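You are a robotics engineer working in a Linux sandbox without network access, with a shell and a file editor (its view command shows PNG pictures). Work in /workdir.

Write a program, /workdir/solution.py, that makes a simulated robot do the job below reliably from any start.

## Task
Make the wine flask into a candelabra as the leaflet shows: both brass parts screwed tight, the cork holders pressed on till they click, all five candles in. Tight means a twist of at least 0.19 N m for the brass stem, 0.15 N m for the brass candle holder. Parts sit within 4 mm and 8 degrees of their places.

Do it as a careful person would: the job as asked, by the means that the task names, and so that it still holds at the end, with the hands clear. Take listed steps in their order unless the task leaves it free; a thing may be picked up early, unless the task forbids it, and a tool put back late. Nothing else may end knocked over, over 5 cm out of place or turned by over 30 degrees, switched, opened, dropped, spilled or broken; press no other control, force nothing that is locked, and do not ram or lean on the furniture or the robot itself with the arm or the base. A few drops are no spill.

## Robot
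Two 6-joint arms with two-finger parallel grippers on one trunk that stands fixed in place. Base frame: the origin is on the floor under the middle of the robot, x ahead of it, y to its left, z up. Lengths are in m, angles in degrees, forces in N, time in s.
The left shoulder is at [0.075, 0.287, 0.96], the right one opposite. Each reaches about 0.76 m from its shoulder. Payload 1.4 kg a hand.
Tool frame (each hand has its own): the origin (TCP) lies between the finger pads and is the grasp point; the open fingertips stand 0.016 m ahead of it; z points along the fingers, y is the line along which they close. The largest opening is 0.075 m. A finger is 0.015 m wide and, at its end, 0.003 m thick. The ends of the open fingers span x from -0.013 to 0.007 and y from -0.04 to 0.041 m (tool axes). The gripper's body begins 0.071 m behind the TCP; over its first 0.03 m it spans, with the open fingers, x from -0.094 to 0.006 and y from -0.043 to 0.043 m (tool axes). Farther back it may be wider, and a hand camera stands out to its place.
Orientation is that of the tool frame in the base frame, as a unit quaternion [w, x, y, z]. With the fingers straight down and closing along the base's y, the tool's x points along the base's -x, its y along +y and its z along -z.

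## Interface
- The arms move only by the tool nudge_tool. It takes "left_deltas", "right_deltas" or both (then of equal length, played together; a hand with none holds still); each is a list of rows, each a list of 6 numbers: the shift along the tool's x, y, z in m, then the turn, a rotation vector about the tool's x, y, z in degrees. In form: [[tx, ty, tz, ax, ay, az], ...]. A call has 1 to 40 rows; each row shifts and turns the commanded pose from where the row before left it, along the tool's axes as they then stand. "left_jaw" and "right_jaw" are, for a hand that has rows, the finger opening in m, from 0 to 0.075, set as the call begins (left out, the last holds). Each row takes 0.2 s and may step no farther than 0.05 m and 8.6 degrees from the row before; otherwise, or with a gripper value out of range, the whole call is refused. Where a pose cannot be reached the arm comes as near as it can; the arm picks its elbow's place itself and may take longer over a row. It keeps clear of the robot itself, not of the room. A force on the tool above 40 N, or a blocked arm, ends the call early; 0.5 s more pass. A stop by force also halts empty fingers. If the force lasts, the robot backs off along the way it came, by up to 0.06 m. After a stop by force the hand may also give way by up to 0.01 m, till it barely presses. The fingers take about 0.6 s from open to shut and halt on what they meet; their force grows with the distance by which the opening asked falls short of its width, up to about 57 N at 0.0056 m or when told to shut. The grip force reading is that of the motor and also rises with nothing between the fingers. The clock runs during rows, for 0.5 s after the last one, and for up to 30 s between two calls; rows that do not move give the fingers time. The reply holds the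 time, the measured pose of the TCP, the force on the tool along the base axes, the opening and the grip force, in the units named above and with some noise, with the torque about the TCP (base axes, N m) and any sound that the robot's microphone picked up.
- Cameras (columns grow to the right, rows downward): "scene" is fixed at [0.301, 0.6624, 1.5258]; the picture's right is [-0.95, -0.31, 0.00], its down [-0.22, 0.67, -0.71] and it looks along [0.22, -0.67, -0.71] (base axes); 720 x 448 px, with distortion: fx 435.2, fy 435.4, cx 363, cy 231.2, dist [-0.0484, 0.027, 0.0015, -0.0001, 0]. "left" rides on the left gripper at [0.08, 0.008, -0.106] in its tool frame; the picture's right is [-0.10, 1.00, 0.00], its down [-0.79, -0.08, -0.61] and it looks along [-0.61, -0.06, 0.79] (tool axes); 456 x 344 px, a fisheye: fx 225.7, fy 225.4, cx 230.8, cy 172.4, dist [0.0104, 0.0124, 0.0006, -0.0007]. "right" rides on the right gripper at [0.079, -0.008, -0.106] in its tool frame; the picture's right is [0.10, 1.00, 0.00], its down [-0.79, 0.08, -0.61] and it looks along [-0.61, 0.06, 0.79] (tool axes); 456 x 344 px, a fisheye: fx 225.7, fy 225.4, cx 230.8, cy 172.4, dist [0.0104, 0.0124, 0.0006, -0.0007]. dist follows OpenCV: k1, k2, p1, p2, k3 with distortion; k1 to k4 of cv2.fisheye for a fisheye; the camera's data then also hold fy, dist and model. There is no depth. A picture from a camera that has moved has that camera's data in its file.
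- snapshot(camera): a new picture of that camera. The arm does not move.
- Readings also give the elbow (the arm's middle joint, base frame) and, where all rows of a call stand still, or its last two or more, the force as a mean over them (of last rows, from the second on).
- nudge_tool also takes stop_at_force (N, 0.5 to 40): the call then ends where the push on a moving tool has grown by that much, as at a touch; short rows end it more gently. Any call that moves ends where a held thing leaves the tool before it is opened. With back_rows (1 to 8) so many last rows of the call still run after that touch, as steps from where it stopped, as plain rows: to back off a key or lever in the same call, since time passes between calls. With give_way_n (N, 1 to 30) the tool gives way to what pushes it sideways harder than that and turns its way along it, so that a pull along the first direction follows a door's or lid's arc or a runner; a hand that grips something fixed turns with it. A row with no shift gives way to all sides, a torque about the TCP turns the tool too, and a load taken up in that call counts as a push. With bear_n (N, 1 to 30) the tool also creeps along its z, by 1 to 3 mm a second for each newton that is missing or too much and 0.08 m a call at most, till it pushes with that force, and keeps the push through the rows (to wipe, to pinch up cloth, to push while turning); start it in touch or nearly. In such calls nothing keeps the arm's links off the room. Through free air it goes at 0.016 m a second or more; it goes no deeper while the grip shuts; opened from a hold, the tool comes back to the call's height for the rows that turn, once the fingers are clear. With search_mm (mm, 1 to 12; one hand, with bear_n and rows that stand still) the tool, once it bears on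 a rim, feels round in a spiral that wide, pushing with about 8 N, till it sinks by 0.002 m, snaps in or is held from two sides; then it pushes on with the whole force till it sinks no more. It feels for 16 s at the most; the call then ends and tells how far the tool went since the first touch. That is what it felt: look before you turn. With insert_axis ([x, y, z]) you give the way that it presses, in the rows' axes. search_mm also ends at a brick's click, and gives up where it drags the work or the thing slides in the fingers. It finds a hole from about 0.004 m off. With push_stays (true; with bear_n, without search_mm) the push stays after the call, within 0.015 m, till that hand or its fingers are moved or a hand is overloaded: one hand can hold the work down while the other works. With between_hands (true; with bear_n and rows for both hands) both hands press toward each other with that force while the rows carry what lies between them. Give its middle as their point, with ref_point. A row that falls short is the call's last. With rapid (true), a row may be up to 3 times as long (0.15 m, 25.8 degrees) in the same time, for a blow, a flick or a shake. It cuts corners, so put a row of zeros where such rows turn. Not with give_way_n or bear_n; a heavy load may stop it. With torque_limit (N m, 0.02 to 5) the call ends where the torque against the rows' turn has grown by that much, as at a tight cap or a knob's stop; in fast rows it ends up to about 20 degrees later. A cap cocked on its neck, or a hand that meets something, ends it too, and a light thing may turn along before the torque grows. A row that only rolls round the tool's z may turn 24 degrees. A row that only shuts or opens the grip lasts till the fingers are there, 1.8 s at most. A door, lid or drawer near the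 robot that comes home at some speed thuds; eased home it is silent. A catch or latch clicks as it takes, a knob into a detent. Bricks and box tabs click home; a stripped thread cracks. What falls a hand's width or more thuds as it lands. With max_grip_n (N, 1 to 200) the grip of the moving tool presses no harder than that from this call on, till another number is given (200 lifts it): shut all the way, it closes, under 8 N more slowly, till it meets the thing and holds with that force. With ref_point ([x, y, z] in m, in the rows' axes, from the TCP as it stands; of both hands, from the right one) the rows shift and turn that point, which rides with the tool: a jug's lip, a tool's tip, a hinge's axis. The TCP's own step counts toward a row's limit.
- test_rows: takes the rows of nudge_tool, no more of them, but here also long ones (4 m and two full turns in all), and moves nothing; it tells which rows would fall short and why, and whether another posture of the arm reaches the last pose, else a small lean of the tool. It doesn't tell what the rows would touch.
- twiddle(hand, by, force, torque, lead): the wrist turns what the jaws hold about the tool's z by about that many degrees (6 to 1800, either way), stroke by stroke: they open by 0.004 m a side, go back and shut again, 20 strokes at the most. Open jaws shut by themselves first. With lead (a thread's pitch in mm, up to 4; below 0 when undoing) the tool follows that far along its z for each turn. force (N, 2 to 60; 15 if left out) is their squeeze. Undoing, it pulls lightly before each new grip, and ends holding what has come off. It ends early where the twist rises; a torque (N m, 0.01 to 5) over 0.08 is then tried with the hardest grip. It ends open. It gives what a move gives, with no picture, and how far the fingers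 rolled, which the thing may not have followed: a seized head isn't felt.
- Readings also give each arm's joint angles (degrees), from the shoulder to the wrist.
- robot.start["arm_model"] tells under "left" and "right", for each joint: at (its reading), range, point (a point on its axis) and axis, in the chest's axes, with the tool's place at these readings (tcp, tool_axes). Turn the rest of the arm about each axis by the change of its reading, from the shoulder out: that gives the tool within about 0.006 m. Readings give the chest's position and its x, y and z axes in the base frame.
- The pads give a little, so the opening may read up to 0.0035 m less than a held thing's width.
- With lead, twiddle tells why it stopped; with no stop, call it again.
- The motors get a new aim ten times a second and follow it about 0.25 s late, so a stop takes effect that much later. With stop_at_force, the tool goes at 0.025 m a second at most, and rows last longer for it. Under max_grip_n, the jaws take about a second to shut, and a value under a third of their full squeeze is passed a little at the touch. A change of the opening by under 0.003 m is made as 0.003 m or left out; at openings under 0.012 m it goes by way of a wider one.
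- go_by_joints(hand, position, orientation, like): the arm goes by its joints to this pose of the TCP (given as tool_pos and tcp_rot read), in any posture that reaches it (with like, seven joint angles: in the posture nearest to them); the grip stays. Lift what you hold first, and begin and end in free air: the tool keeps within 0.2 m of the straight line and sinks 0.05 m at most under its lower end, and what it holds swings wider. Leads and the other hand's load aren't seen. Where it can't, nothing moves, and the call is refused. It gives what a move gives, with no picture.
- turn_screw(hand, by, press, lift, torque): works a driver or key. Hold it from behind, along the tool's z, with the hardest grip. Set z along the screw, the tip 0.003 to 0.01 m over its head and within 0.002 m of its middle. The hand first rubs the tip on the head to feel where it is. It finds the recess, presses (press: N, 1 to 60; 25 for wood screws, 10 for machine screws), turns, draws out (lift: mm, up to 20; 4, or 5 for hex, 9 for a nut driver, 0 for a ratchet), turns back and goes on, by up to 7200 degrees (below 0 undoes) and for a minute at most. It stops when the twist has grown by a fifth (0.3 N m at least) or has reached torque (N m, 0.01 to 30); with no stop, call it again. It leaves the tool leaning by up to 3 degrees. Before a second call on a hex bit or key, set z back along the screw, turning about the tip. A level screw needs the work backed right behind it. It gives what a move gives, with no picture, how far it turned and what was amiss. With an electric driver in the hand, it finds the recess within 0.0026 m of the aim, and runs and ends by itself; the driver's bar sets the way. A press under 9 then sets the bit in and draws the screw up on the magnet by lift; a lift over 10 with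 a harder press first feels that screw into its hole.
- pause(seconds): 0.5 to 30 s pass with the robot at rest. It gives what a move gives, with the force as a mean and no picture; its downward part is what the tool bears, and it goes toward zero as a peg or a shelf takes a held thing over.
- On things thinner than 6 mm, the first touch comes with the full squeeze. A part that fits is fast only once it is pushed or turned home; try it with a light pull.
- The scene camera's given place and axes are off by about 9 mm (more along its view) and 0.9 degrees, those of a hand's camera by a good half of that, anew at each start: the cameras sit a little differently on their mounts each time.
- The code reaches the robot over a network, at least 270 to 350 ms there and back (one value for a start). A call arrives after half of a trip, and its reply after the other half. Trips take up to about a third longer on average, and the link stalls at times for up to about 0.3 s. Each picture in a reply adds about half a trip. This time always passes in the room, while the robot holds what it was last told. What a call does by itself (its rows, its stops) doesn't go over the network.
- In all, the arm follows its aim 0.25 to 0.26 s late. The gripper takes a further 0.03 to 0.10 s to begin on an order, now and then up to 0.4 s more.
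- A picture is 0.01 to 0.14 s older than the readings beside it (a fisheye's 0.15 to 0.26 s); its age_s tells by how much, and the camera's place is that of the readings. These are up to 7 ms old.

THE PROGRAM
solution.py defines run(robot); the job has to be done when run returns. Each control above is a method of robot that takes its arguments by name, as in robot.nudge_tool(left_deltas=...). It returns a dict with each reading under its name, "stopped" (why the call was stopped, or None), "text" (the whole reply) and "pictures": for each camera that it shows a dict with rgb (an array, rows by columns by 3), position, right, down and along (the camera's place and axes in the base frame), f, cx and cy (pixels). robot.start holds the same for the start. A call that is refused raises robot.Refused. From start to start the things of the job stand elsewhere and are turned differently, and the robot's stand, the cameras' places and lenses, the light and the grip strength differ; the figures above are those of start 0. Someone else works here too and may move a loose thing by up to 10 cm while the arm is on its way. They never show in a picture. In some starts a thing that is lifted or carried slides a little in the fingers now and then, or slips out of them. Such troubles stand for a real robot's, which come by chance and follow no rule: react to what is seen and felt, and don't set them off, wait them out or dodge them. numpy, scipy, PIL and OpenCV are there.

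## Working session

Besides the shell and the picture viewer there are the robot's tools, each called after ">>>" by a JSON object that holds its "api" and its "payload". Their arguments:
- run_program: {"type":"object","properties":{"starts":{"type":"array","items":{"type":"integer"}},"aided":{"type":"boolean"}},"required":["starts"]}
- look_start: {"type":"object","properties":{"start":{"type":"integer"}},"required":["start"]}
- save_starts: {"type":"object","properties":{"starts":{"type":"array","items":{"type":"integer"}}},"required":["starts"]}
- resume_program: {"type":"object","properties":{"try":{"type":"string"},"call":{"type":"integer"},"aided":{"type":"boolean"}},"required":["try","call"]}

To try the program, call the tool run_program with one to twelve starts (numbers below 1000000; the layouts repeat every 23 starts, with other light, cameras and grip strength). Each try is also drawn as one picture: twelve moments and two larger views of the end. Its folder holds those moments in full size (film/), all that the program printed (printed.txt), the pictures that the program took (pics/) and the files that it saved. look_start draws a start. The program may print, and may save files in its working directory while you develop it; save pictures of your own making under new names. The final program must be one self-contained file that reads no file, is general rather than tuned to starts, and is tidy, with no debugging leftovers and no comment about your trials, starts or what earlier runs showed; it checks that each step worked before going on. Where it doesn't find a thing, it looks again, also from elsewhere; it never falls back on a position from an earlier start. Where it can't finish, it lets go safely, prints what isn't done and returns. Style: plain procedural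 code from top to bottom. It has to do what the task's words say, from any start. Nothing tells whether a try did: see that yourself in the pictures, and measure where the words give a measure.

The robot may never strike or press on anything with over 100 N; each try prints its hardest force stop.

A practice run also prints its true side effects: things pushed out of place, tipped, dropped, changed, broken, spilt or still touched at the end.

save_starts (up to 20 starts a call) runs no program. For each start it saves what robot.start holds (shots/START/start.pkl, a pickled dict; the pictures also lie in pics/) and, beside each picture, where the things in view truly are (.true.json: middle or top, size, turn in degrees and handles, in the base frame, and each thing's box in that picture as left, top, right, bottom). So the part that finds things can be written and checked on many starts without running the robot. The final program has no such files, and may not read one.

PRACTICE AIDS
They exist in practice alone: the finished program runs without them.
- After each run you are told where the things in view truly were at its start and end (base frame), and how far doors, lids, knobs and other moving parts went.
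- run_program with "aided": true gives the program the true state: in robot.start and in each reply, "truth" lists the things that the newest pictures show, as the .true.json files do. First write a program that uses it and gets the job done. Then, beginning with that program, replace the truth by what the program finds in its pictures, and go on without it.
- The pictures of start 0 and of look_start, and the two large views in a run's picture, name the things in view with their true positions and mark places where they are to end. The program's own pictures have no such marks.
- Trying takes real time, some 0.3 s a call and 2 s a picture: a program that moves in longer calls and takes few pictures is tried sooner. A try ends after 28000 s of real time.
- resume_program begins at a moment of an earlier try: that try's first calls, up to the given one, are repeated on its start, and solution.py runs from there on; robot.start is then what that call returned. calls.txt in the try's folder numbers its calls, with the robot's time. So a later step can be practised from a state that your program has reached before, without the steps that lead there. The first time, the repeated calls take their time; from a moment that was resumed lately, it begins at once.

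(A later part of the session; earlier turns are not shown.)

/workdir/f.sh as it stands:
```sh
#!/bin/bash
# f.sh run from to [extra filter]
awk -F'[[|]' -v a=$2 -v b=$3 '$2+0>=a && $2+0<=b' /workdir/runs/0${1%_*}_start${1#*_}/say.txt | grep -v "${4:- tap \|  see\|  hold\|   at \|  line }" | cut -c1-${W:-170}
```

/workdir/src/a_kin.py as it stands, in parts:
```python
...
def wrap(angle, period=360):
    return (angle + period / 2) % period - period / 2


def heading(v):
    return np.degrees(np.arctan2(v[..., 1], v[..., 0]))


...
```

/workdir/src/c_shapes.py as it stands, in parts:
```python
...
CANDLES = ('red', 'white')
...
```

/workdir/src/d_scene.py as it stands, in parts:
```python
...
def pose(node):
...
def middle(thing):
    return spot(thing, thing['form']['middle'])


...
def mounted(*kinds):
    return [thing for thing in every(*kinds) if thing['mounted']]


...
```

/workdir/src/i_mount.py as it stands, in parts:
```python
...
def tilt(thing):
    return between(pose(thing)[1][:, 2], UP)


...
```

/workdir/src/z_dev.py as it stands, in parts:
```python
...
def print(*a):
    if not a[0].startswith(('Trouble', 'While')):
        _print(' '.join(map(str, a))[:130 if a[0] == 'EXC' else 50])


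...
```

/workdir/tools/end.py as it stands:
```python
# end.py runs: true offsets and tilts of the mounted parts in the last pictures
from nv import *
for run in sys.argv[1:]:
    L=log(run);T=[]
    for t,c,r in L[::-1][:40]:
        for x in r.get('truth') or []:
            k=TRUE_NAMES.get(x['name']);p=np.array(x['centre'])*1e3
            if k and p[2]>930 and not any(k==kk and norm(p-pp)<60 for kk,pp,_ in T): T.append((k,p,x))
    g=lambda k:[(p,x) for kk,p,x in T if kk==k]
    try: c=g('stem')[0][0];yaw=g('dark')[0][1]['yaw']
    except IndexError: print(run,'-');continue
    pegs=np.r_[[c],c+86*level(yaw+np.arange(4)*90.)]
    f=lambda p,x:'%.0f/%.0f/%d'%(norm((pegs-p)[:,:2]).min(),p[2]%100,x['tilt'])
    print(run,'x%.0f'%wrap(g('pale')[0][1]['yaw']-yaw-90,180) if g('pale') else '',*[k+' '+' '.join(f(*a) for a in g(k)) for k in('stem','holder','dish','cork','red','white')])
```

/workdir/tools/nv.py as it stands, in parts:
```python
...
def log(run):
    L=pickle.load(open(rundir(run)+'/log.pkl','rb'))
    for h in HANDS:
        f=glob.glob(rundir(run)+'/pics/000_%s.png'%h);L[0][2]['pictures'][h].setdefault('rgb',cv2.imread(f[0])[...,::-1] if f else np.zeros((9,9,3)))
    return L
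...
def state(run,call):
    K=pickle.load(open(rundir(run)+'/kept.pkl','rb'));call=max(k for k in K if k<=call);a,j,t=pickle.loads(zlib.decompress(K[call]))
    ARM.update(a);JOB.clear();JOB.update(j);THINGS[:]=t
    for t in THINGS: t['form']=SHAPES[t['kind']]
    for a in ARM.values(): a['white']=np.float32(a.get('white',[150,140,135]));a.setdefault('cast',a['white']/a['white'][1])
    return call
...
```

```bash
cd /workdir && cp -r src old/src044 && S="110 111 112 113 114 117 118 127 129 130 131 27"; ./py tools/end.py $(for s in $S; do echo 44_$s; done); for s in $S; do echo "== $s $(tail -1 runs/044_start$s/say.txt)"; grep "TROUBLE\|CLEARING\|FOUND AG\|REFUSED\|surplus\|no click" runs/044_start$s/say.txt | cut -c1-130; done
```

```text
44_110 x0 stem 0/65/0 holder 0/11/0 dish 2/75/1 1/75/0 0/99/0 2/75/0 2/75/0 cork  red 1/30/1 1/30/1 2/30/2 4/30/3 white 0/54/0
44_111 x0 stem 0/65/0 holder 0/11/0 dish 1/99/0 2/75/0 1/75/0 2/75/0 2/75/0 cork  red 1/30/1 1/30/1 1/30/0 2/30/1 white 0/54/0
44_112 x0 stem 0/65/0 holder 0/11/0 dish 0/99/0 1/75/0 2/75/1 1/75/0 0/75/0 cork  red 3/30/2 1/30/0 1/30/0 1/30/1 white 0/54/0
44_113 x0 stem 0/65/0 holder 0/11/0 dish 1/75/0 2/75/0 1/75/0 0/99/0 2/75/0 cork  red 1/30/0 2/30/0 1/30/1 2/30/2 white 0/54/0
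44_114 x-1 stem 0/65/0 holder 0/11/0 dish 0/99/0 1/75/1 2/75/0 2/75/0 1/75/0 cork  red 2/30/2 1/30/1 2/30/1 1/30/0 white 0/54/0
44_117 x0 stem 0/65/0 holder 0/11/0 dish 2/75/0 1/99/0 1/75/0 1/75/0 1/75/0 cork  red 3/30/2 3/30/2 1/30/0 0/30/1 white 0/54/0
44_118 x0 stem 0/65/0 holder 0/11/0 dish 0/75/0 1/75/0 1/75/0 1/75/0 1/99/0 cork  red 0/30/1 1/30/0 1/30/0 3/30/2 white 1/54/0
44_127 x0 stem 0/65/0 holder 0/11/0 dish 1/99/0 2/75/0 2/75/0 0/75/0 3/75/0 cork  red 3/30/0 1/30/0 0/30/2 1/30/2 white 0/54/0
44_129 x0 stem 0/65/0 holder 0/11/0 dish 1/75/0 3/75/0 1/99/0 2/75/0 1/75/0 cork  red 1/30/0 6/30/8 3/30/1 white 0/54/0
44_130 x1 stem 0/65/0 holder 0/11/0 dish 1/75/0 1/75/0 2/75/0 1/99/0 2/75/0 cork  red 2/30/1 2/30/1 1/30/0 2/30/2 white 0/54/0
44_131 x0 stem 0/65/0 holder 0/11/0 dish 1/75/0 1/75/0 2/75/0 2/75/0 1/99/0 cork  red 2/30/1 1/30/1 2/30/0 4/30/3 white 0/54/0
44_27 x0 stem 0/65/0 holder 0/11/0 dish 1/75/0 0/99/0 2/75/0 1/75/0 2/75/1 cork  red 1/30/1 1/30/0 1/30/0 3/30/2 white 0/54/0
== 110 [1998|558] real 5246.85 cpu 333.06 robot 4359.60
[268|70] TROUBLE the brass stem does not get tight 
[358|83] TROUBLE the brass stem does not get tight 
[463|116] TROUBLE the right arm was stopped: stopped in row 7 (right hand): the held thing left the tool; the commanded pose is no
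[555|146] TROUBLE something is in the way to the pale arm 
[1152|323] TROUBLE the left arm was stopped: something is in its way 
[1200|333] TROUBLE the left arm was stopped: something is in its way 
[1239|343] TROUBLE the left arm was stopped: something is in its way 
[1284|353] REFUSED
[1284|353] TROUBLE the left arm was stopped: something is in its way 
[1326|363] TROUBLE the left arm was stopped: something is in its way 
[1607|437] TROUBLE the left arm was stopped: something is in its way 
== 111 [1460|441] real 4144.64 cpu 188.10 robot 2833.00
== 112 [1368|419] real 3575.47 cpu 202.40 robot 2715.30
[66|18] TROUBLE the brass stem is not where it was 
[380|99] TROUBLE the left arm was stopped: something is in its way 
== 113 [1489|434] real 4096.95 cpu 188.82 robot 2885.70
[331|94] TROUBLE the left arm was stopped: stopped in row 7 (left hand): the held thing left the tool; the commanded pose is now t
== 114 [1491|452] real 3987.35 cpu 214.00 robot 2960.80
[73|20] TROUBLE the right arm was stopped: stopped in row 10 (right hand): the held thing left the tool; the commanded pose is now
== 117 [1557|459] real 4269.76 cpu 211.82 robot 2964.50
[107|33] TROUBLE the drip dish is not where it was 
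[250|61] TROUBLE the left arm was stopped: stopped in row 7 (left hand): the held thing left the tool; the commanded pose is now t
== 118 [1373|427] real 3687.30 cpu 196.33 robot 2664.70
[62|18] TROUBLE the brass holder is not where it was 
== 127 [2131|584] real 6216.03 cpu 366.74 robot 4597.90
[170|48] TROUBLE the right arm was stopped: stopped in row 11 (right hand): the held thing left the tool; the commanded pose is no
[325|80] TROUBLE the brass stem does not get tight 
[423|93] TROUBLE the brass stem does not get tight 
[1226|331] TROUBLE the left arm was stopped: something is in its way 
[1403|381] TROUBLE the left arm was stopped: something is in its way 
[1406|381] CLEARING the left arm was stopped: something is in its way 
[1445|391] TROUBLE the left arm was stopped: something is in its way 
[1452|392] CLEARING the left arm was stopped: something is in its way 
[1465|394] TROUBLE a hand is not free 
[1790|494] TROUBLE the left arm was stopped: something is in its way 
[1832|504] TROUBLE the left arm was stopped: something is in its way 
[1872|514] TROUBLE the left arm was stopped: something is in its way 
[1879|515] CLEARING the left arm was stopped: something is in its way 
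[1881|515] CLEARING the left arm was stopped: something is in its way 
[1891|517] TROUBLE a hand is not free 
[1927|527] TROUBLE the left arm was stopped: something is in its way 
== 129 [2117|622] real 5582.70 cpu 253.66 robot 4103.00
[319|89] TROUBLE the dark arm is not where it was 
[1358|386] TROUBLE the red candle leans 
[1412|404] TROUBLE the red candle leans 
[1466|422] TROUBLE the red candle leans 
[1572|456] TROUBLE the red candle leans 
[1618|472] TROUBLE the red candle leans 
[1744|512] TROUBLE the red candle leans 
[1809|532] TROUBLE the red candle leans 
[1864|550] TROUBLE the red candle leans 
[1932|568] TROUBLE the red candle leans 
[1989|586] TROUBLE the red candle leans 
[2040|604] TROUBLE the red candle leans 
[2104|622] TROUBLE the red candle leans 
== 130 [1567|470] real 3860.98 cpu 204.55 robot 2955.70
[201|63] TROUBLE the right arm was stopped: stopped in row 10 (right hand): the held thing left the tool; the commanded pose is no
[214|67] CLEARING the brass stem is not where it was put 
[237|73] TROUBLE the right arm was stopped: stopped in row 10 (right hand): the held thing left the tool; the commanded pose is no
== 131 [1448|440] real 4059.32 cpu 190.04 robot 2888.60
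[1310|397] TROUBLE the red candle leans 
== 27 [1552|453] real 4420.62 cpu 205.20 robot 3003.70
[108|32] TROUBLE the brass stem is not where it was 
[245|59] TROUBLE the brass stem does not get tight 
```

```bash
cd /workdir && ./f.sh 44_129 1290 1760 " tap \|  see\|  hold\|   at \|  line \|watch\|TEXT" | head -120; cat > /tmp/t.py <<'E'
from nv import *
L=log(sys.argv[1]);last=None
for t,c,r in L:
    if t=='snapshot' and c['pic']>=int(sys.argv[2]) and c['pic']<=int(sys.argv[3]):
        s=[(np.round(np.array(x['centre'])*1e3).astype(int).tolist(),x['tilt']) for x in r.get('truth') or [] if 'red' in x['name'] and x['centre'][2]>0.93]
        if s!=last: print(c['call'],c['pic'],s)
        last=s
E
./py /tmp/t.py 44_129 378 460
```

```text
[1294|364]   DIP red 0 [-0.   0.2 -8.5] [ 0.1  0.6  0.3 -0.4  0.2  0.1]
[1298|366]   down [-0.   0.   0.2] [-2.5  2.7  0.2]
[1302|367]   ON red l 0.84 0.60 0.75 False [ 0.1 -0.   0.1] 1.10
[1303|368]   ON red r 0.88 0.86 0.78 False [-0.   0.1  0.3] 1.20
[1303|368] STEP put a candle in
[1303|368] bring red 3.24
[1303|368] fetch red right [ 528. -303.  787.] pitch 45.00
[1314|371]   got 11.90 [-0.1 -0.4  0.1]
[1349|382]   DIP red 0 [-0.   0.2 -4.8] [-0.   0.9  0.5 -0.7  0.1  0. ]
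[1353|384]   down [ 0.3 -0.   0.3] [-0.9  0.5 -0.2]
[1357|385]   ON red l 0.76 0.75 0.75 False [-0.  -0.1 -0. ] 8.20
[1358|386]   ON red r 0.76 0.92 0.79 False [-0.1 -0.   0.3] 8.00
[1358|386] TROUBLE the red candle leans 
[1375|388] bring red 4.71
[1375|388] fetch red right [ 490.  -18. 1034.] pitch 47.00
[1383|391]   got 11.90 [-0.2 -0.5 -1.4]
[1403|400]   DIP red 0 [-0.3  0.1 -8.7] [-0.1  0.9 -0.2 -0.2 -0.   0. ]
[1407|402]   down [0.3 0.1 0.1] [-1.1  2.1 -0.1]
[1411|403]   ON red l 0.81 0.33 0.73 False [-0.  -0.1  0.1] 5.70
[1412|404]   ON red r 0.82 0.96 0.78 False [-0.1  0.   0.2] 5.20
[1412|404] TROUBLE the red candle leans 
[1429|406] bring red 2.74
[1429|406] fetch red right [ 488.  -20. 1034.] pitch 45.00
[1438|409]   got 12.20 [-0.5  0.7 -1.3]
[1457|418]   DIP red 0 [-0.   0.5 -6.1] [ 0.   1.3 -0.1 -0.1  0.  -0. ]
[1461|420]   down [-0.1  0.3 -0.3] [-2.5  3.7 -0.3]
[1465|421]   ON red l 0.88 0.76 0.58 False [0.  0.1 0. ] 8.60
[1466|422]   ON red r 0.81 0.91 0.78 False [ 0.1 -0.1  0.3] 7.90
[1466|422] TROUBLE the red candle leans 
[1483|424] bring red 4.99
[1483|424] fetch red left [ 489.  -17. 1034.] pitch 47.00
[1495|427]   got 12.20 [-0.1 -0.4  1.2]
[1519|436]   DIP red 0 [ 0.1 -0.3 -4.5] [ 0.1  1.7 -0.2 -0.4  0.  -0.1]
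[1523|438]   down [ 0.5 -0.3  0.6] [ 2.3  2.7 -0.2]
[1527|439]   ON red l 0.90 0.87 0.78 False [-0.1  0.1  0.3] 7.00
[1528|440]   ON red r 0.90 0.94 0.68 False [ 0.1 -0.   0.1] 5.40
[1528|440] STEP put a candle in
[1528|440] bring white 3.79
[1528|440] fetch white right [ 537. -411.  787.] pitch 40.00
[1539|443]   got 11.90 [ 0.1 -0.  -0.7]
[1563|452]   DIP white 0 [ 0.4  0.3 -5.3] [-0.   1.7 -0.6  0.3  0.  -0.1]
[1567|454]   down [-0.1 -0.   0.2] [-1.9  1.8  0.6]
[1571|455]   ON white l 0.82 1.00 0.76 False [-0.1 -0.   0.1] 1.30
[1572|456]   ON white r 0.81 0.83 0.80 False [0.1 0.  0.4] 0.40
[1572|456] TROUBLE the red candle leans 
[1589|458] bring red 4.10
[1589|458] fetch red right [ 488.  -21. 1034.] pitch 47.00
[1597|461]   got 12.20 [-0.   0.5 -1.8]
[1610|468]   DIP red 0 [ 0.2  0.  -3.9] [ 0.   1.4 -0.6  0.1 -0.1 -0.1]
[1613|470]   down [ 0.3 -0.3 -0.5] [-2.   2.6 -0.2]
[1617|471]   ON red l 0.90 0.75 0.63 False [-0.  0. -0.] 5.00
[1618|472]   ON red r 0.83 0.91 0.78 False [-0.1  0.   0.3] 5.50
[1618|472] TROUBLE the red candle leans 
[1635|474] bring red 3.34
[1635|474] fetch red right [ 488.  -21. 1034.] pitch 46.00
[1645|477]   got 11.90 [-0.8  0.2  0.9]
[1676|488]   DIP red 0 [ 0.2  0.2 -5.2] [-0.   1.6 -0.5 -0.1 -0.   0. ]
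[1680|490]   down [0.6 0.  1.1] [-1.5  1.8  0. ]
[1684|491]   ON red l 0.82 0.40 0.77 False [-0.  -0.2  0.1] 5.00
[1685|492]   ON red r 0.79 0.92 0.78 False [-0.2  0.1  0.2] 5.20
[1685|492] STEP put a candle in
[1685|492] bring red 4.27
[1685|492] fetch red right [ 531. -339.  787.] pitch 45.00
[1696|495]   got 11.90 [ 0.8 -0.6  1. ]
[1735|508]   DIP red 0 [-0.2  0.2 -4.9] [-0.   1.4 -0.1 -0.   0.2 -0.1]
[1739|510]   down [-0.1 -0.   0.7] [-2.8  1.3 -0.1]
[1743|511]   ON red l 0.83 0.23 0.76 False [ 0.  -0.   0.1] 1.30
[1744|512]   ON red r 0.87 0.88 0.80 False [0.1 0.1 0.3] 1.60
[1744|512] TROUBLE the red candle leans 
1342 378 [([446, 102, 1030], 1), ([491, -10, 1048], 2)]
1345 379 [([446, 102, 1030], 1), ([491, -11, 1048], 2)]
1348 381 [([446, 102, 1030], 1), ([493, -10, 1037], 3)]
1352 383 [([446, 102, 1030], 1), ([493, -10, 1031], 4)]
1357 385 [([446, 102, 1030], 1), ([495, -8, 1031], 8)]
1385 392 [([446, 102, 1030], 1), ([494, -9, 1084], 8)]
1388 393 [([446, 102, 1030], 1), ([493, -9, 1059], 3)]
1392 395 [([446, 102, 1030], 1), ([492, -10, 1047], 5)]
1399 397 [([446, 102, 1030], 1), ([493, -10, 1048], 4)]
1402 399 [([446, 102, 1030], 1), ([495, -9, 1035], 6)]
1406 401 [([446, 102, 1030], 1), ([495, -9, 1031], 6)]
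1411 403 [([446, 102, 1030], 1), ([494, -9, 1030], 6)]
1440 410 [([446, 102, 1030], 1), ([493, -8, 1085], 6)]
1443 411 [([446, 102, 1030], 1), ([493, -8, 1055], 5)]
1449 413 [([446, 102, 1030], 1), ([495, -9, 1046], 7)]
1452 415 [([446, 102, 1030], 1), ([494, -8, 1046], 7)]
1456 417 [([446, 102, 1030], 1), ([495, -8, 1036], 8)]
1460 419 [([446, 102, 1030], 1), ([495, -8, 1030], 9)]
1465 421 [([446, 102, 1030], 1), ([494, -7, 1030], 9)]
1497 428 [([446, 102, 1030], 1), ([492, -6, 1084], 8)]
1500 429 [([446, 102, 1030], 1), ([495, -12, 1054], 4)]
1504 431 [([446, 102, 1030], 1), ([494, -11, 1046], 5)]
1513 433 [([446, 102, 1030], 1), ([493, -11, 1046], 5)]
1518 435 [([446, 102, 1030], 1), ([494, -12, 1037], 6)]
1522 437 [([446, 102, 1030], 1), ([495, -12, 1030], 7)]
1527 439 [([446, 102, 1030], 1), ([493, -11, 1030], 5)]
1553 447 [([446, 102, 1030], 0), ([493, -11, 1030], 5)]
1571 455 [([446, 102, 1030], 0), ([493, -11, 1030], 4)]
```

```bash
cd /workdir && ./f.sh 44_129 950 1290 " tap \|  see\|  hold\|   at \|  line \|watch" | grep -A30 "cork" | head -70; cat > /tmp/t2.py <<'E'
from nv import *
for s in '110 111 112 113 114 117 118 127 129 130 131 27'.split():
    state('44_'+s,9999);c=mounted('flask')[0]['p']
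    print(s,*['%.1f(%d)'%(tilt(t),wrap(heading(pose(t)[1][:,2])-heading(middle(t)-c))) for t in mounted('cork')],'|',*['%.1f'%tilt(t) for t in mounted(*CANDLES)])
E
./py /tmp/t2.py; ./py tools/w.py "44_129:-376,-378,-384,-386,-385,-404" 2.2 3 "(130,90,330,290)"
```

```text
[978|280] STEP press a cork holder onto a peg
[978|280] bring cork 3.88
[978|280] fetch cork right [ 410. -286.  754.] pitch 40.00
[989|283]   got 22.40 [ 0.4 -0.2  0.5]
[1016|290]   wiggle [ 0.   0.2 -2.9]
[1019|292]   DIP cork 0 [ 0.2 -0.1 -2.2] [ 0.   1.8  0.  -0.3 -0.   0.1]
[1025|292] TEXT ['heard: snap']
[1025|292]   PRESS 12.00 1 [-1.5 -0.5 -8.3]
[1030|293]   ON cork l 0.75 0.97 0.79 True [-0.  -0.1  2.4] 3.00
[1031|294]   ON cork r 0.51 0.97 1.00 False [-0.4  0.4  0.3] 2.40
[1031|294] STEP press a cork holder onto a peg
[1031|294] bring cork 4.62
[1031|294] fetch cork right [ 527. -207.  754.] pitch 45.00
[1043|297]   got 21.50 [0.6 0.7 1.6]
[1101|308]   wiggle [ 0.4  1.  -1. ]
[1104|310]   DIP cork 0 [-0.5  1.7  0.6] [ 0.   1.9  0.1 -0.8 -0.2 -0.1]
[1134|318]   wiggle [-1.  -0.2 -3.1]
[1137|320]   DIP cork 1 [-0.9  0.1 -2.4] [-0.   1.8  0.7 -0.9 -0.  -0. ]
[1147|320] TEXT ['heard: snap']
[1147|320]   PRESS 18.00 1 [ -1.2  -1.4 -13.7]
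[1152|321]   ON cork l 0.74 1.00 0.62 False [ 0.  -0.1  0.4] 1.00
[1153|322]   ON cork r 0.56 1.00 0.62 False [-0.   0.   0.1] 1.00
[1153|322] STEP press a cork holder onto a peg
[1153|322] bring cork 4.38
[1153|322] fetch cork right [ 363. -460.  754.] pitch 35.00
[1163|325]   got 21.50 [0.9 0.1 0.6]
[1194|336]   DIP cork 0 [-0.2  0.1 -3. ] [-0.   1.8  0.6 -0.4 -0.1 -0. ]
[1202|336] TEXT ['heard: snap']
[1202|336]   PRESS 15.00 1 [-1.2 -1.  -8.1]
[1207|337]   ON cork l 0.77 0.91 0.63 True [ 0.1 -0.   1.3] 3.60
[1208|338]   ON cork r 0.54 0.97 1.00 False [ 0.1 -0.3  0.1] 2.90
[1208|338] STEP press a cork holder onto a peg
[1208|338] bring cork 5.64
[1208|338] fetch cork right [ 333. -132.  754.] pitch 40.00
[1219|341]   got 22.40 [-0.2  0.6  0.5]
[1241|348]   wiggle [-0.2  0.1 -2.6]
[1244|350]   DIP cork 0 [-0.3  0.3 -2.2] [ 0.1  1.7  0.6 -0.9 -0.1  0. ]
[1256|350] TEXT ['heard: snap']
[1256|350]   PRESS 21.00 1 [ -1.3  -2.8 -14.5]
[1261|351]   ON cork l 0.51 0.92 0.78 True [-0.   0.5  2.5] 1.50
[1262|352]   ON cork r 0.65 1.00 1.00 False [ 0.5 -0.7 -1. ] 3.30
[1262|352] STEP put a candle in
[1262|352] bring red 4.09
[1262|352] fetch red right [ 524. -267.  787.] pitch 50.00
[1272|355]   got 11.90 [ 0.3 -1.  -0. ]
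110 1.6(-99) 2.2(-167) 0.9(78) 0.6(-155) | 0.1 2.6 2.3 0.8 1.1
111 0.6(-7) 2.0(-88) 0.3(-54) 2.7(-157) | 0.4 1.8 0.6 0.8 1.0
112 0.9(120) 1.3(77) 1.1(-112) 1.2(-71) | 0.3 1.2 1.2 0.2 1.8
113 1.1(-173) 1.1(136) 1.3(108) 0.7(-58) | 0.2 2.1 0.8 0.2 0.1
114 1.5(-88) 1.0(-175) 1.9(28) 1.6(-47) | 0.3 0.0 1.1 0.8 1.6
117 0.5(-44) 1.1(111) 1.4(-67) 1.9(-149) | 0.1 0.4 0.5 2.5 2.0
118 0.9(137) 1.7(-83) 1.0(106) 0.5(-38) | 0.2 2.0 0.3 0.5 1.7
127 2.2(-85) 0.9(109) 1.3(-162) 1.1(-148) | 0.1 1.7 2.4 0.4 0.2
129 1.2(-172) 4.5(17) 1.9(-137) 2.8(94) | 1.1 0.6 1.7
130 0.6(140) 0.7(96) 1.2(-165) 1.8(-73) | 0.3 1.8 0.1 2.3 2.3
131 0.8(14) 2.1(-128) 0.7(63) 0.6(156) | 0.2 2.9 0.5 0.9 1.2
27 0.1(1) 0.4(-85) 0.4(172) 1.3(-51) | 0.3 1.7 0.7 0.4 1.3
```

View /workdir/v/a.png

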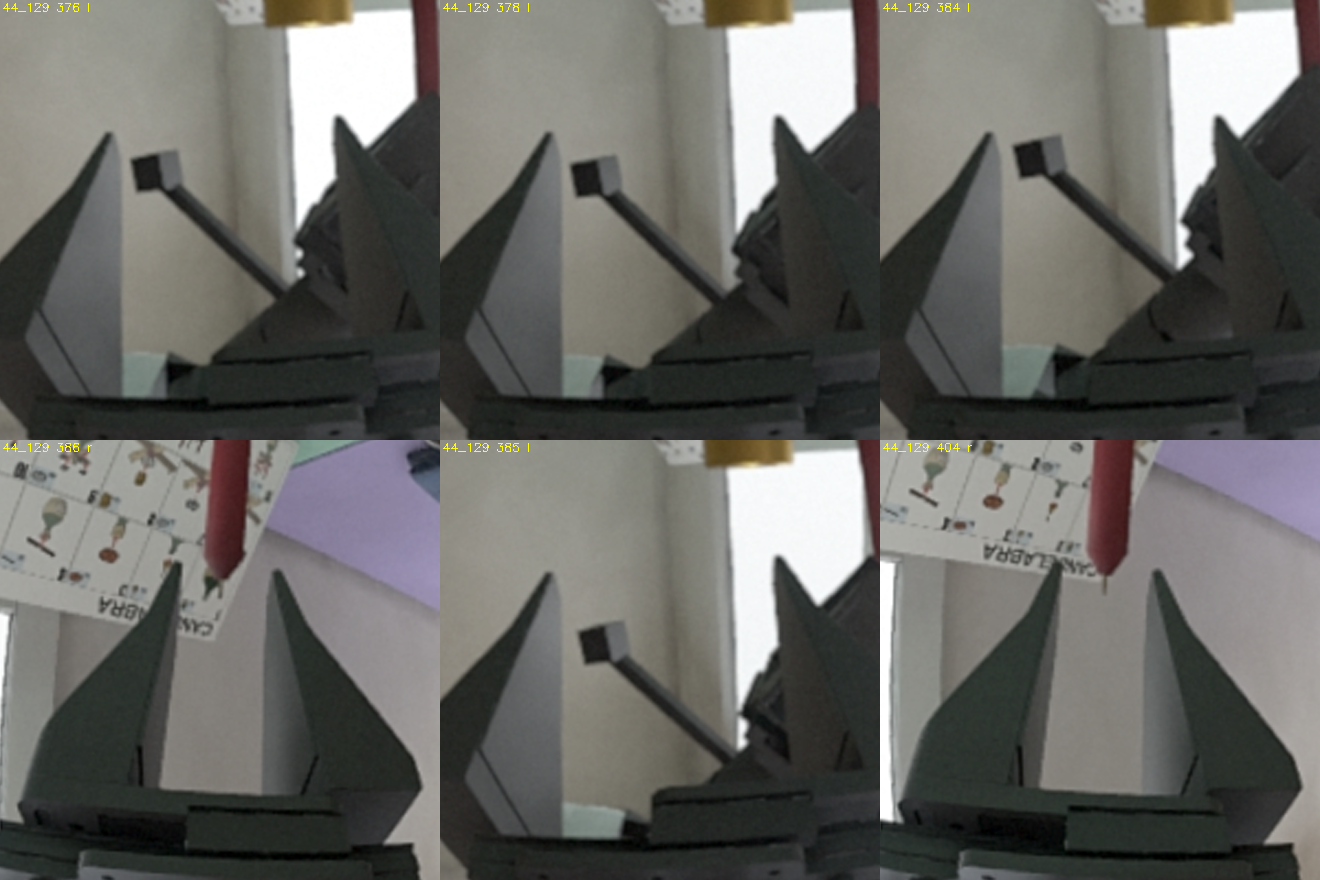

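```bash
cd /workdir && ./py tools/w.py "44_129:-378,378,-385,-403,-432,-440" 3.4 3 "(240,0,370,110)"
```

```text
(no output)
```

View /workdir/v/a.png

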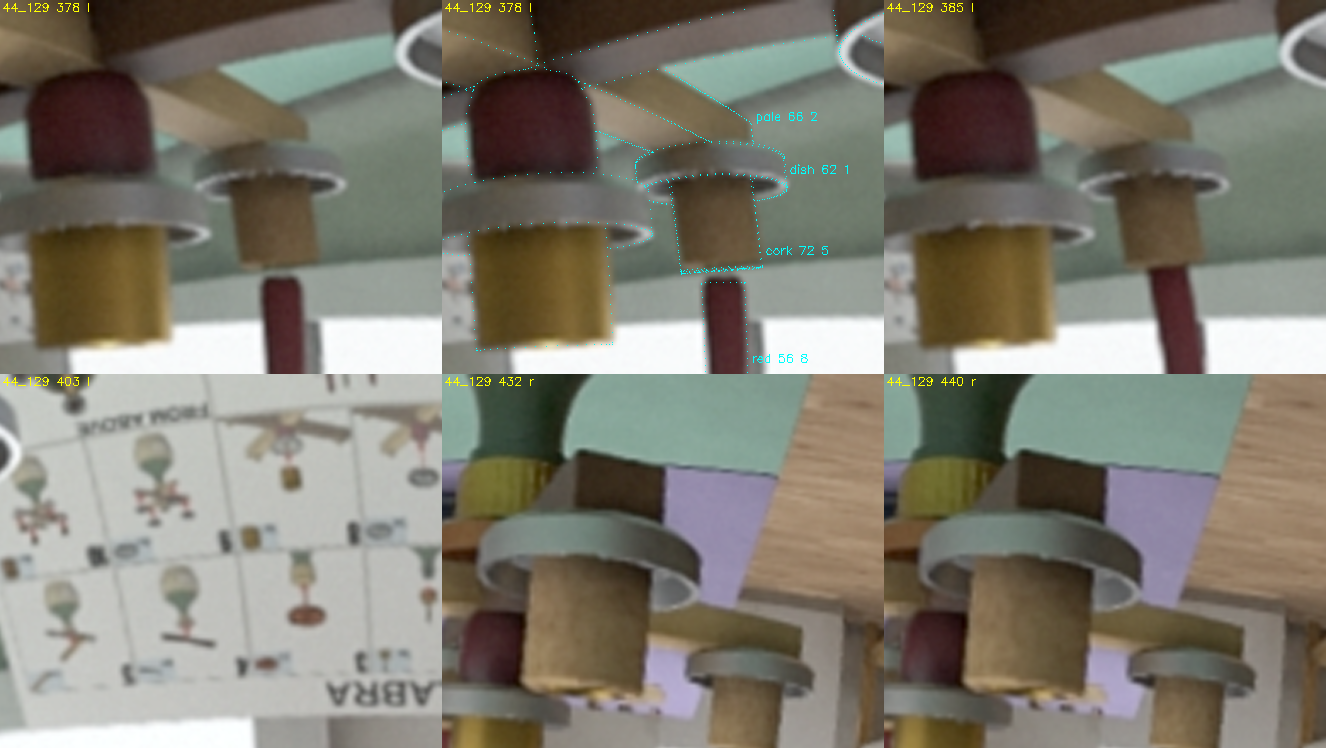

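```bash
cd /workdir && ./py /tmp/t.py 44_131 390 415 | cut -c1-200 | tail -12; for s in 110 127 27 111; do echo == $s; grep "stroke\|screw \|not get tight\|ON stem" runs/044_start$s/say.txt | awk '/screw holder/{exit}1' | cut -c1-170 | head -28; done
```

```text
1297 390 [([476, -40, 1030], 1), ([412, 62, 1030], 0), ([311, -1, 1049], 2)]
1301 392 [([476, -40, 1030], 1), ([412, 62, 1030], 0), ([313, 1, 1036], 4)]
1304 394 [([476, -40, 1030], 1), ([412, 62, 1030], 0), ([313, 2, 1030], 5)]
1337 403 [([476, -40, 1030], 1), ([412, 62, 1030], 0), ([311, 2, 1081], 5)]
1341 404 [([476, -40, 1030], 1), ([412, 62, 1030], 0), ([313, -1, 1058], 3)]
1359 406 [([476, -41, 1030], 1), ([412, 62, 1030], 0), ([311, 1, 1043], 3)]
1363 408 [([476, -41, 1030], 1), ([412, 62, 1030], 0), ([312, 0, 1049], 3)]
1368 410 [([476, -41, 1030], 1), ([412, 62, 1030], 0), ([312, 0, 1045], 3)]
1376 414 [([476, -41, 1030], 1), ([412, 62, 1030], 0), ([313, -2, 1034], 4)]
== 110
[177|58]   ON stem l 0.73 1.00 0.66 False [-0.   0.   0.2] 0.70
[178|59]   ON stem r 0.68 1.00 1.00 False [-0.  -0.1 -0. ] 0.40
[178|59] STEP screw the brass stem tight
[183|60] screw stem right 21
[193|61]   stroke [0.28 0.27 0.05 0.29] [ -0.1  -0.2 189. ] [397.4 -21.  740. ] 34.70 [ 1.7 -1.  -0. ]
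[202|62]   stroke [0.26 0.25 0.3  0.26] [ -0.2  -0.2 188.9] [397.6 -21.2 740. ] 34.40 [-0.9  0.6 -0. ]
[211|63]   stroke [0.25 0.31 0.28 0.26] [ -0.3  -0.3 188.7] [397.8 -21.3 740. ] 35.30 [-1.9  1.5 -0. ]
[220|64]   stroke [0.36 0.34 0.25 0.26] [ -0.4  -0.3 188.4] [397.9 -21.5 740. ] 35.10 [-0.9  1.6 -0. ]
[229|65]   stroke [0.31 0.33 0.27 0.31] [ -0.4  -0.3 188.2] [397.9 -21.5 740. ] 34.40 [-0.9  1.8 -0. ]
[238|66]   stroke [0.33 0.52 0.57 0.85] [ -0.4  -0.3 187.9] [398. -22. 740.] 34.40 [-14.3   9.9  -0. ]
[246|67]   stroke [0.77] [ -0.4  -0.3 187.8] [386.6 -14.5 740. ] 34.40 [-4.4 -5.2 -0. ]
[252|68]   stroke [0.65] [ -0.4  -0.3 187.8] [382.9 -20.  740. ] 35.10 [-8.5 -7.1 -0. ]
[259|69]   stroke [0.69] [ -0.4  -0.3 187.8] [375.9 -26.8 740. ] 34.40 [-3.6 -3.1 -0. ]
[266|70]   stroke [0.59 0.64] [ -0.4  -0.3 187.8] [373.9 -29.2 740. ] 35.50 [-6.4 -0.4 -0. ]
[268|70] TROUBLE the brass stem does not get tight 
[286|73] screw stem right 21
[291|74]   stroke [0.68] [ -0.5  -0.4 187.8] [370.8 -26.5 740. ] 34.40 [-6.1 -5.6 -0. ]
[298|75]   stroke [0.52] [ -0.5  -0.4 187.8] [365.4 -31.7 740. ] 34.90 [ 0.3  1.7 -0. ]
[305|76]   stroke [0.72] [ -0.5  -0.4 187.7] [364.7 -32.6 740. ] 34.70 [-7.7 -6.6 -0. ]
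[311|77]   stroke [0.74] [ -0.5  -0.3 187.7] [357.6 -40.2 740. ] 35.30 [-5.8 -6.5  0. ]
[320|78]   stroke [0.62 0.61 0.78] [ -0.5  -0.4 187.7] [352.4 -47.2 740. ] 34.40 [-7.3  9.4 -0. ]
[327|79]   stroke [0.78] [ -0.5  -0.4 187.6] [348. -37. 740.] 34.40 [-4.3 -5.  -0. ]
[334|80]   stroke [0.5  0.66] [ -0.5  -0.4 187.6] [345.  -41.3 740. ] 34.40 [-5.6 -1.4 -0. ]
[343|81]   stroke [0.64 0.62 0.62] [ -0.5  -0.3 187.6] [340.1 -44.5 740. ] 34.40 [-11.9   3.1  -0. ]
[350|82]   stroke [0.65] [ -0.5  -0.3 187.3] [325.1 -42.4 740. ] 34.40 [-5.6 -5.1 -0. ]
[356|83]   stroke [0.62] [ -0.5  -0.4 187.1] [320.7 -47.  740. ] 35.30 [-8.6 -8.1 -0. ]
[358|83] TROUBLE the brass stem does not get tight 
[376|86] screw stem right 21
== 127
[233|68]   ON stem l 0.71 1.00 0.72 False [0.  0.  0.5] 0.20
[234|69]   ON stem r 0.71 1.00 1.00 False [ 0. -0. -0.] 0.50
[234|69] STEP screw the brass stem tight
[239|70] screw stem right 21
[247|71]   stroke [0.21 0.24 0.18 0.29] [ -0.1  -0.  189.2] [396.8 -23.2 740. ] 35.10 [ 4.3 -2.4 -0. ]
[256|72]   stroke [0.24 0.24 0.2  0.16] [ -0.2   0.  189.2] [398.5 -25.1 740. ] 35.10 [ 0.2  1.  -0. ]
[266|73]   stroke [0.28 0.27 0.24 0.11] [ -0.2   0.1 189. ] [398.4 -25.2 740. ] 34.30 [-1.4  2.  -0. ]
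[276|74]   stroke [0.17 0.22 0.18 0.22] [ -0.3   0.1 188.8] [398.4 -25.3 740. ] 35.10 [-1.8  1.7 -0. ]
[286|75]   stroke [0.29 0.28 0.19 0.28] [ -0.3   0.1 188.6] [398.  -25.9 740. ] 35.10 [-2.3  3.1 -0. ]
[295|76]   stroke [0.4  0.54 0.62] [ -0.3   0.1 188.5] [397.8 -25.  740. ] 34.30 [-12.    5.3  -0. ]
[302|77]   stroke [0.58] [ -0.3   0.1 188.4] [387.6 -22.4 740. ] 34.30 [-4.2 -2.8 -0. ]
[309|78]   stroke [0.57] [ -0.3   0.1 188.4] [384.9 -24.1 740. ] 35.10 [-6.2 -5.3 -0. ]
[315|79]   stroke [0.59] [ -0.3   0.1 188.3] [379.7 -29.5 740. ] 34.30 [-3.7 -2.2 -0. ]
[323|80]   stroke [0.49 0.64] [ -0.3   0.1 188.3] [377.5 -31.6 740. ] 34.60 [-5.2  2.3 -0. ]
[325|80] TROUBLE the brass stem does not get tight 
[343|83] screw stem right 21
[348|84]   stroke [0.7] [ -0.3   0.2 188.1] [374.3 -27.9 740. ] 34.30 [ 1.6  3.5 -0. ]
[354|85]   stroke [0.6] [ -0.4   0.2 187.8] [374.3 -27.8 740. ] 35.10 [-3.4 -3.3 -0. ]
[362|86]   stroke [0.71] [ -0.4   0.2 187.8] [370.6 -34.5 740. ] 34.60 [-5.1 -3.3 -0. ]
[372|87]   stroke [0.3  0.69] [ -0.4   0.2 187.8] [366.7 -37.6 740. ] 34.30 [-4.2 -0.3 -0. ]
[379|88]   stroke [0.73] [ -0.4   0.2 187.8] [361.8 -40.7 740. ] 34.60 [-4.2 -3.  -0. ]
[388|89]   stroke [0.53 0.58 0.49] [ -0.4   0.2 187.8] [359.5 -42.1 740. ] 34.60 [-10.1   7.4  -0. ]
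[395|90]   stroke [0.71] [ -0.4   0.2 187.6] [351.4 -35.9 740. ] 34.30 [-5.6 -3.1 -0. ]
[404|91]   stroke [0.57 0.65 0.69] [ -0.4   0.2 187.5] [347.4 -37.  740. ] 34.30 [-13.5   1.4  -0. ]
[413|92]   stroke [0.63 0.81] [ -0.5   0.2 187.4] [331.6 -38.7 740. ] 34.30 [-10.2   3.7  -0. ]
[421|93]   stroke [0.61 0.57] [ -0.5   0.2 187.1] [323.7 -33.3 740. ] 34.30 [-11.6  -1.   -0. ]
[423|93] TROUBLE the brass stem does not get tight 
[441|96] screw stem right 21
== 27
[153|47]   ON stem l 0.61 1.00 0.92 False [ 0.  -0.   0.1] 0.30
[154|48]   ON stem r 0.66 1.00 0.84 False [-0.  0. -0.] 0.30
[154|48] STEP screw the brass stem tight
[160|49] screw stem right 21
[168|50]   stroke [0.07 0.32 0.25 0.34] [ -0.3  -0.  189.2] [395.8 -13.4 740. ] 35.00 [ 1.3 -0.8 -0. ]
[177|51]   stroke [0.31 0.37 0.32 0.27] [ -0.3  -0.  188.9] [395.9 -13.9 740. ] 35.30 [-1.5  0.5 -0. ]
[186|52]   stroke [0.37 0.33 0.34 0.33] [ -0.4   0.  188.5] [396.  -14.2 740. ] 34.60 [-2.6  0.9 -0. ]
[195|53]   stroke [0.34 0.36 0.26 0.34] [ -0.4  -0.  188.3] [395.9 -14.4 740. ] 34.60 [-1.7  1.3 -0. ]
[204|54]   stroke [0.4  0.4  0.39 0.33] [ -0.4   0.  188. ] [396.1 -14.7 740. ] 35.30 [-3.3  1.8 -0. ]
[214|55]   stroke [0.41 0.64 0.65] [ -0.4   0.  187.7] [395.8 -14.4 740. ] 35.00 [-2.3  3.3 -0. ]
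[220|56]   stroke [0.84] [ -0.4   0.  187.7] [394.4 -12.2 740. ] 34.20 [-6.8 -3.6 -0. ]
[228|57]   stroke [0.69] [ -0.5  -0.  187.5] [389.3 -15.  740. ] 35.00 [-3.  -1.9 -0. ]
[234|58]   stroke [0.76] [ -0.5  -0.  187.3] [387.2 -17.4 740. ] 34.60 [-3.5 -4.4 -0. ]
[243|59]   stroke [0.6  0.72] [ -0.5  -0.  187. ] [384.8 -20.1 740. ] 35.00 [-3.  -0.8 -0. ]
[245|59] TROUBLE the brass stem does not get tight 
[263|62] screw stem right 21
[268|63]   stroke [0.75] [ -0.6   0.  186.5] [382.2 -19.  740. ] 34.60 [-4.2 -4.1 -0. ]
[275|64]   stroke [0.63] [ -0.6   0.  186. ] [377.6 -22.9 740. ] 35.00 [-5.4 -0.4 -0. ]
[536|171] STEP screw the brass holder tight
== 111
[151|47]   ON stem l 0.59 1.00 1.00 False [ 0.  -0.  -0.2] 0.30
[152|48]   ON stem r 0.61 1.00 1.00 False [ 0. -0. -0.] 0.20
[152|48] STEP screw the brass stem tight
[158|49] screw stem right 21
[166|50]   stroke [0.24 0.34 0.3  0.31] [ -0.2  -0.1 188.8] [397.2 -18.3 740. ] 34.50 [-0.7  0.7 -0. ]
[175|51]   stroke [0.33 0.37 0.32 0.34] [ -0.2  -0.  188.4] [397.3 -18.7 740. ] 34.50 [-1.8  2.  -0. ]
[184|52]   stroke [0.4  0.37 0.41 0.4 ] [ -0.3   0.  188. ] [397.2 -19.2 740. ] 35.20 [-2.2  2.  -0. ]
[193|53]   stroke [0.4  0.4  0.34 0.41] [ -0.3   0.  187.7] [397.3 -19.6 740. ] 35.00 [-2.7  2.1 -0. ]
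[203|54]   stroke [0.34 0.4  0.46 0.34] [ -0.3   0.  187.3] [396.9 -19.2 740. ] 34.30 [-2.5  2.5 -0. ]
[212|55]   stroke [0.34 0.65] [ -0.3   0.  187.2] [396.5 -19.1 740. ] 35.00 [-2.5 -0.2 -0. ]
[218|56]   stroke [0.62] [ -0.3   0.  187.1] [396.8 -19.6 740. ] 35.00 [-4.3 -7.9 -0. ]
[227|57]   stroke [0.5  0.64 0.81] [ -0.3   0.  187.1] [394.5 -29.  740. ] 34.50 [-8.6  5.7 -0. ]
[233|58]   stroke [0.74] [ -0.3   0.  187. ] [386.5 -24.3 740. ] 34.50 [-2.4 -3.3 -0. ]
[239|59]   stroke [0.67] [ -0.3   0.  187. ] [385.8 -27.2 740. ] 35.00 [-4.3 -7.  -0. ]
[506|172] STEP screw the brass holder tight
```

```bash
cd /workdir && for r in 044_start{110,111,112,113,114,117,118,127,129,130,131,27} 041_start{5,30,31,40}; do echo "$r $(grep "stroke\|\] screw " runs/$r/say.txt | python3 -c "
import sys,re
for l in sys.stdin:
    if 'screw' in l: print('\n   ',*l.split()[2:],end=': ')
    else:
        g=re.findall(r'\[([^\]]*)\]',l);print('%.1f/%.0f'%(float(g[2].split()[2])%10,100*max(map(float,g[1].split()))),end=' ')
")"; done | cut -c1-200
```

```text
044_start110 
    stem right 21: 9.0/29 8.9/30 8.7/31 8.4/36 8.2/33 7.9/85 7.8/77 7.8/65 7.8/69 7.8/64 
    stem right 21: 7.8/68 7.8/52 7.7/72 7.7/74 7.7/78 7.6/78 7.6/66 7.6/64 7.3/65 7.1/62 
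    stem right 21: 6.9/68 6.8/73 
    holder right 21: 7.4/31 7.3/25 7.5/25 7.4/40 7.1/41 6.7/34 6.4/36 5.9/44 5.6/38 5.2/40 5.0/24 4.8/31 4.4/36 4.0/33 3.7/32 3.5/68 
044_start111 
    stem right 21: 8.8/34 8.4/37 8.0/41 7.7/41 7.3/46 7.2/65 7.1/62 7.1/81 7.0/74 7.0/67 
    holder right 21: 7.3/31 7.1/35 6.9/25 6.6/32 6.1/32 5.8/28 5.5/31 5.3/31 5.0/28 4.8/22 4.5/31 4.2/31 3.9/24 3.6/30 3.4/57 
044_start112 
    stem right 21: 9.0/31 8.7/36 8.2/37 7.5/33 6.8/34 6.0/68 5.4/66 
    holder right 21: 7.5/30 7.3/37 7.0/34 7.1/35 6.8/34 6.3/31 6.0/39 5.7/32 5.6/38 5.1/36 4.7/34 4.3/33 4.1/39 3.7/37 3.4/69 
044_start113 
    stem right 21: 8.8/33 8.5/27 8.0/37 7.5/33 7.1/36 6.8/75 6.5/70 
    holder right 21: 7.1/29 7.3/26 7.2/32 6.8/26 6.5/29 6.1/27 5.9/22 5.7/23 5.3/25 5.1/26 4.8/27 4.5/19 4.3/24 4.1/19 3.8/64 
044_start114 
    stem left 21: 9.1/36 9.0/33 8.8/36 8.4/36 8.0/36 7.7/66 7.4/70 7.1/64 6.8/72 
    holder left 21: 7.4/34 7.6/34 7.5/36 7.3/31 7.2/38 7.0/37 6.7/37 6.5/32 6.3/32 6.0/35 5.8/37 5.5/36 5.1/31 4.9/42 4.6/52 4.3/74 
044_start117 
    stem right 21: 9.4/32 8.9/42 8.4/43 7.9/36 7.3/35 6.9/78 6.3/70 
    holder right 21: 7.6/33 7.4/33 6.9/32 6.7/33 6.4/32 6.2/36 5.9/27 5.8/28 5.6/27 5.3/22 5.0/29 4.8/21 4.5/36 4.2/23 4.0/28 3.6/49 
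044_start118 
    stem right 21: 8.7/32 8.4/43 8.0/24 7.6/34 7.3/32 7.0/62 6.8/57 
    holder right 21: 7.0/29 7.1/32 7.0/37 6.8/36 6.3/35 5.9/38 5.5/38 5.4/42 5.1/36 4.8/40 4.5/49 4.3/43 4.1/41 3.8/40 3.6/60 
044_start127 
    stem right 21: 9.2/29 9.2/24 9.0/28 8.8/22 8.6/29 8.5/62 8.4/58 8.4/57 8.3/59 8.3/64 
    stem right 21: 8.1/70 7.8/60 7.8/71 7.8/69 7.8/73 7.8/58 7.6/71 7.5/69 7.4/81 7.1/61 
    stem right 21: 6.7/64 6.1/50 
    holder right 21: 7.2/34 7.2/31 7.1/30 6.9/28 6.7/31 6.4/26 6.1/26 5.7/26 5.2/27 4.8/25 4.6/27 4.3/25 4.1/29 3.8/24 3.5/25 3.2/49 3.1/66 
044_start129 
    stem left 21: 8.8/37 8.5/41 8.1/40 7.6/42 6.9/38 6.3/84 5.7/78 
    holder left 21: 7.1/27 7.3/32 7.4/30 7.4/31 7.2/30 6.8/26 6.5/26 6.3/26 6.1/21 5.8/31 5.5/22 5.1/25 5.0/23 4.6/24 4.4/22 4.2/45 
044_start130 
    stem right 21: 9.1/41 8.7/33 8.1/39 7.4/42 6.6/44 5.8/87 5.1/76 
    holder right 21: 7.0/37 7.1/32 7.1/36 6.8/42 6.6/38 6.4/37 6.2/49 6.0/36 5.7/43 5.4/40 5.2/30 4.9/40 4.6/44 4.4/38 3.9/76 
044_start131 
    stem right 21: 9.0/31 8.6/33 8.1/33 7.5/38 6.9/39 6.5/62 5.9/66 
    holder right 21: 7.2/30 7.2/30 7.3/34 6.8/29 6.5/33 6.1/35 5.7/32 5.5/32 5.2/30 4.9/27 4.7/29 4.5/29 4.2/29 3.8/27 3.7/33 3.4/62 
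044_start27 
    stem right 21: 9.2/34 8.9/37 8.5/37 8.3/36 8.0/40 7.7/65 7.7/84 7.5/69 7.3/76 7.0/72 
    stem right 21: 6.5/75 6.0/63 
    holder right 21: 7.2/35 7.0/33 6.8/32 6.3/31 6.1/30 5.8/38 5.5/34 5.2/37 4.9/43 4.7/42 4.5/40 4.3/42 4.0/42 3.8/44 3.5/53 3.3/79 
041_start5 
    stem right 21: 8.8/30 8.2/27 7.6/35 6.9/37 6.1/37 5.2/66 
    holder right 21: 7.0/35 6.8/36 6.7/37 6.2/30 5.9/29 5.7/34 5.5/30 5.2/31 5.1/41 4.8/40 4.4/31 4.3/35 3.9/31 3.6/31 3.2/34 3.0/79 
041_start30 
    stem right 21: 8.4/35 8.1/34 7.4/37 6.7/38 5.8/39 5.0/74 
    holder right 21: 6.5/34 6.3/32 6.0/27 5.6/42 5.5/32 5.2/34 5.0/40 4.9/43 4.5/32 4.3/38 4.2/32 3.9/40 3.5/45 3.5/38 3.2/38 3.0/48 2.8/72 
041_start31 
    stem right 21: 8.8/29 8.2/30 7.5/33 6.7/34 5.9/30 5.0/64 
    holder right 21: 6.8/40 6.8/38 6.5/33 6.4/38 6.1/39 5.6/28 5.5/38 5.0/30 4.7/40 4.5/36 4.3/31 3.9/29 3.6/32 3.2/29 3.0/64 
041_start40 
    stem right 21: 9.2/28 8.4/34 7.6/32 6.8/35 5.9/37 5.2/76 
    holder right 21: 7.2/25 7.3/26 7.0/24 6.7/21 6.2/20 5.9/25 5.7/18 5.6/21 5.3/25 5.1/17 4.8/17 4.5/18 4.3/20 4.0/22 3.8/19 3.5/45 
```

```bash
cd /workdir && for a in "112 365 395" "110 1140 1156" "110 1275 1290" "110 545 560" "127 1215 1228" "127 1395 1410"; do set -- $a; echo "== $a"; W=330 ./f.sh 44_$1 $2 $3 " tap \|  see\|  hold"; done
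```

```text
== 112 365 395
[379|99] TEXT ['left hand out of reach, approached as far as the arm can: row 1 (row 1: joint 4 at its end (1 is at the shoulder); short by 0.016 m and 3.0 degrees)']
[380|99] TROUBLE the left arm was stopped: something is in its way 
[386|100] put pale [510. 185. 740.]
== 110 1140 1156
[1140|320]   at 50 [-2.2  2.1 52.1] moved [ 0.2 -0.3 -0. ]
[1142|321]   at 20 [-1.5  0.8 20.3] moved [ 0.1 -0.2 -0. ]
[1144|322]   at 0.30 [ 1.2 -1.1  1.7] moved [ 0.  0. -0.]
[1147|322]   got 42.80 [ 0.  -0.4 -0.3]
[1150|323]   watch left 5.21 254.00 False
[1150|323]   watch left 5.14 230.00 True
[1151|323] TEXT ["left hand out of reach, approached as far as the arm can: row 28 (row 28: the arm would meet the robot's body; short by 0.016 m and 3.0 degrees)"]
[1152|323] TROUBLE the left arm was stopped: something is in its way 
== 110 1275 1290
[1280|352]   got 42.60 [-0.8  0.2 -0.1]
[1283|353]   watch left 5.60 236.00 False
[1283|353]   watch left 5.69 232.00 True
[1284|353] TEXT ["left hand out of reach, approached as far as the arm can: row 33 (row 33: the arm would meet the robot's body; short by 0.018 m and 4.0 degrees)", 'the left forearm leant on something, up to 7 N']
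[1284|353] REFUSED
[1284|353] TROUBLE the left arm was stopped: something is in its way 
== 110 545 560
[545|142]   ON dark l 0.70 0.75 0.97 False [ 0.1 -0.2 -0.1] 0.40
[546|143]   ON dark r 0.63 0.88 0.91 False [-0.  -0.  -0.1] 0.00
[546|143] STEP put the pale arm across it
[546|143] shift pale 23.36 12
[546|143] fetch pale left [525. 214. 753.] pitch 30.00
[551|144]   at 50 [-7.4 74.6 99. ] moved [-0. -0. -0.]
[553|145]   at 20 [-16.1  74.   63.1] moved [-0.1  0.  -0. ]
[555|146]   at 0.30 [-22.2  67.4  37.7] moved [ 0.  0. -0.]
[555|146] TROUBLE something is in the way to the pale arm 
== 127 1215 1228
[1216|328]   at 50 [-2.4  2.6 48.6] moved [-0.  0. -0.]
[1218|329]   at 20 [-0.2 -0.9 20.3] moved [ 0. -0.  0.]
[1220|330]   at 0.30 [0.5 0.8 0.8] moved [0. 0. 0.]
[1221|330]   got 21.60 [1.  0.8 0.6]
[1224|331]   watch left 4.53 235.00 True
[1225|331] TEXT ["left hand out of reach, approached as far as the arm can: row 38 (row 38: the arm would meet the robot's body; short by 0.004 m and 0.0 degrees)", 'the left forearm leant on something, up to 10 N']
[1226|331] TEXT ['the left forearm leant on something, up to 9 N']
[1226|331] TROUBLE the left arm was stopped: something is in its way 
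[1227|331] TEXT ['the left forearm leant on something, up to 5 N']
[1228|331] TEXT ['the left forearm leant on something, up to 4 N']
== 127 1395 1410
[1395|379]   line [-0.22 -0.07  4.04] miss 0.18 askew 0.9
[1397|379]   wiggle [-0.   2.   0.8]
[1400|381]   DIP cork 1 [-1.1  4.5  1. ] [-0.   1.7  0.3  0.6  0.5 -0.2]
[1401|381]   watch left 5.46 246.00 False
[1401|381]   watch left 4.87 221.00 True
[1402|381] TEXT ["left hand out of reach, approached as far as the arm can: row 37 (row 37: the arm would meet the robot's body; short by 0.007 m and 4.0 degrees)", 'the left forearm leant on something, up to 4 N']
[1403|381] TEXT ['the left forearm leant on something, up to 5 N']
[1403|381] TROUBLE the left arm was stopped: something is in its way 
[1404|381] TEXT ['the left forearm leant on something, up to 4 N']
[1406|381] TEXT ['the left forearm leant on something, up to 5 N']
[1406|381] CLEARING the left arm was stopped: something is in its way 
```

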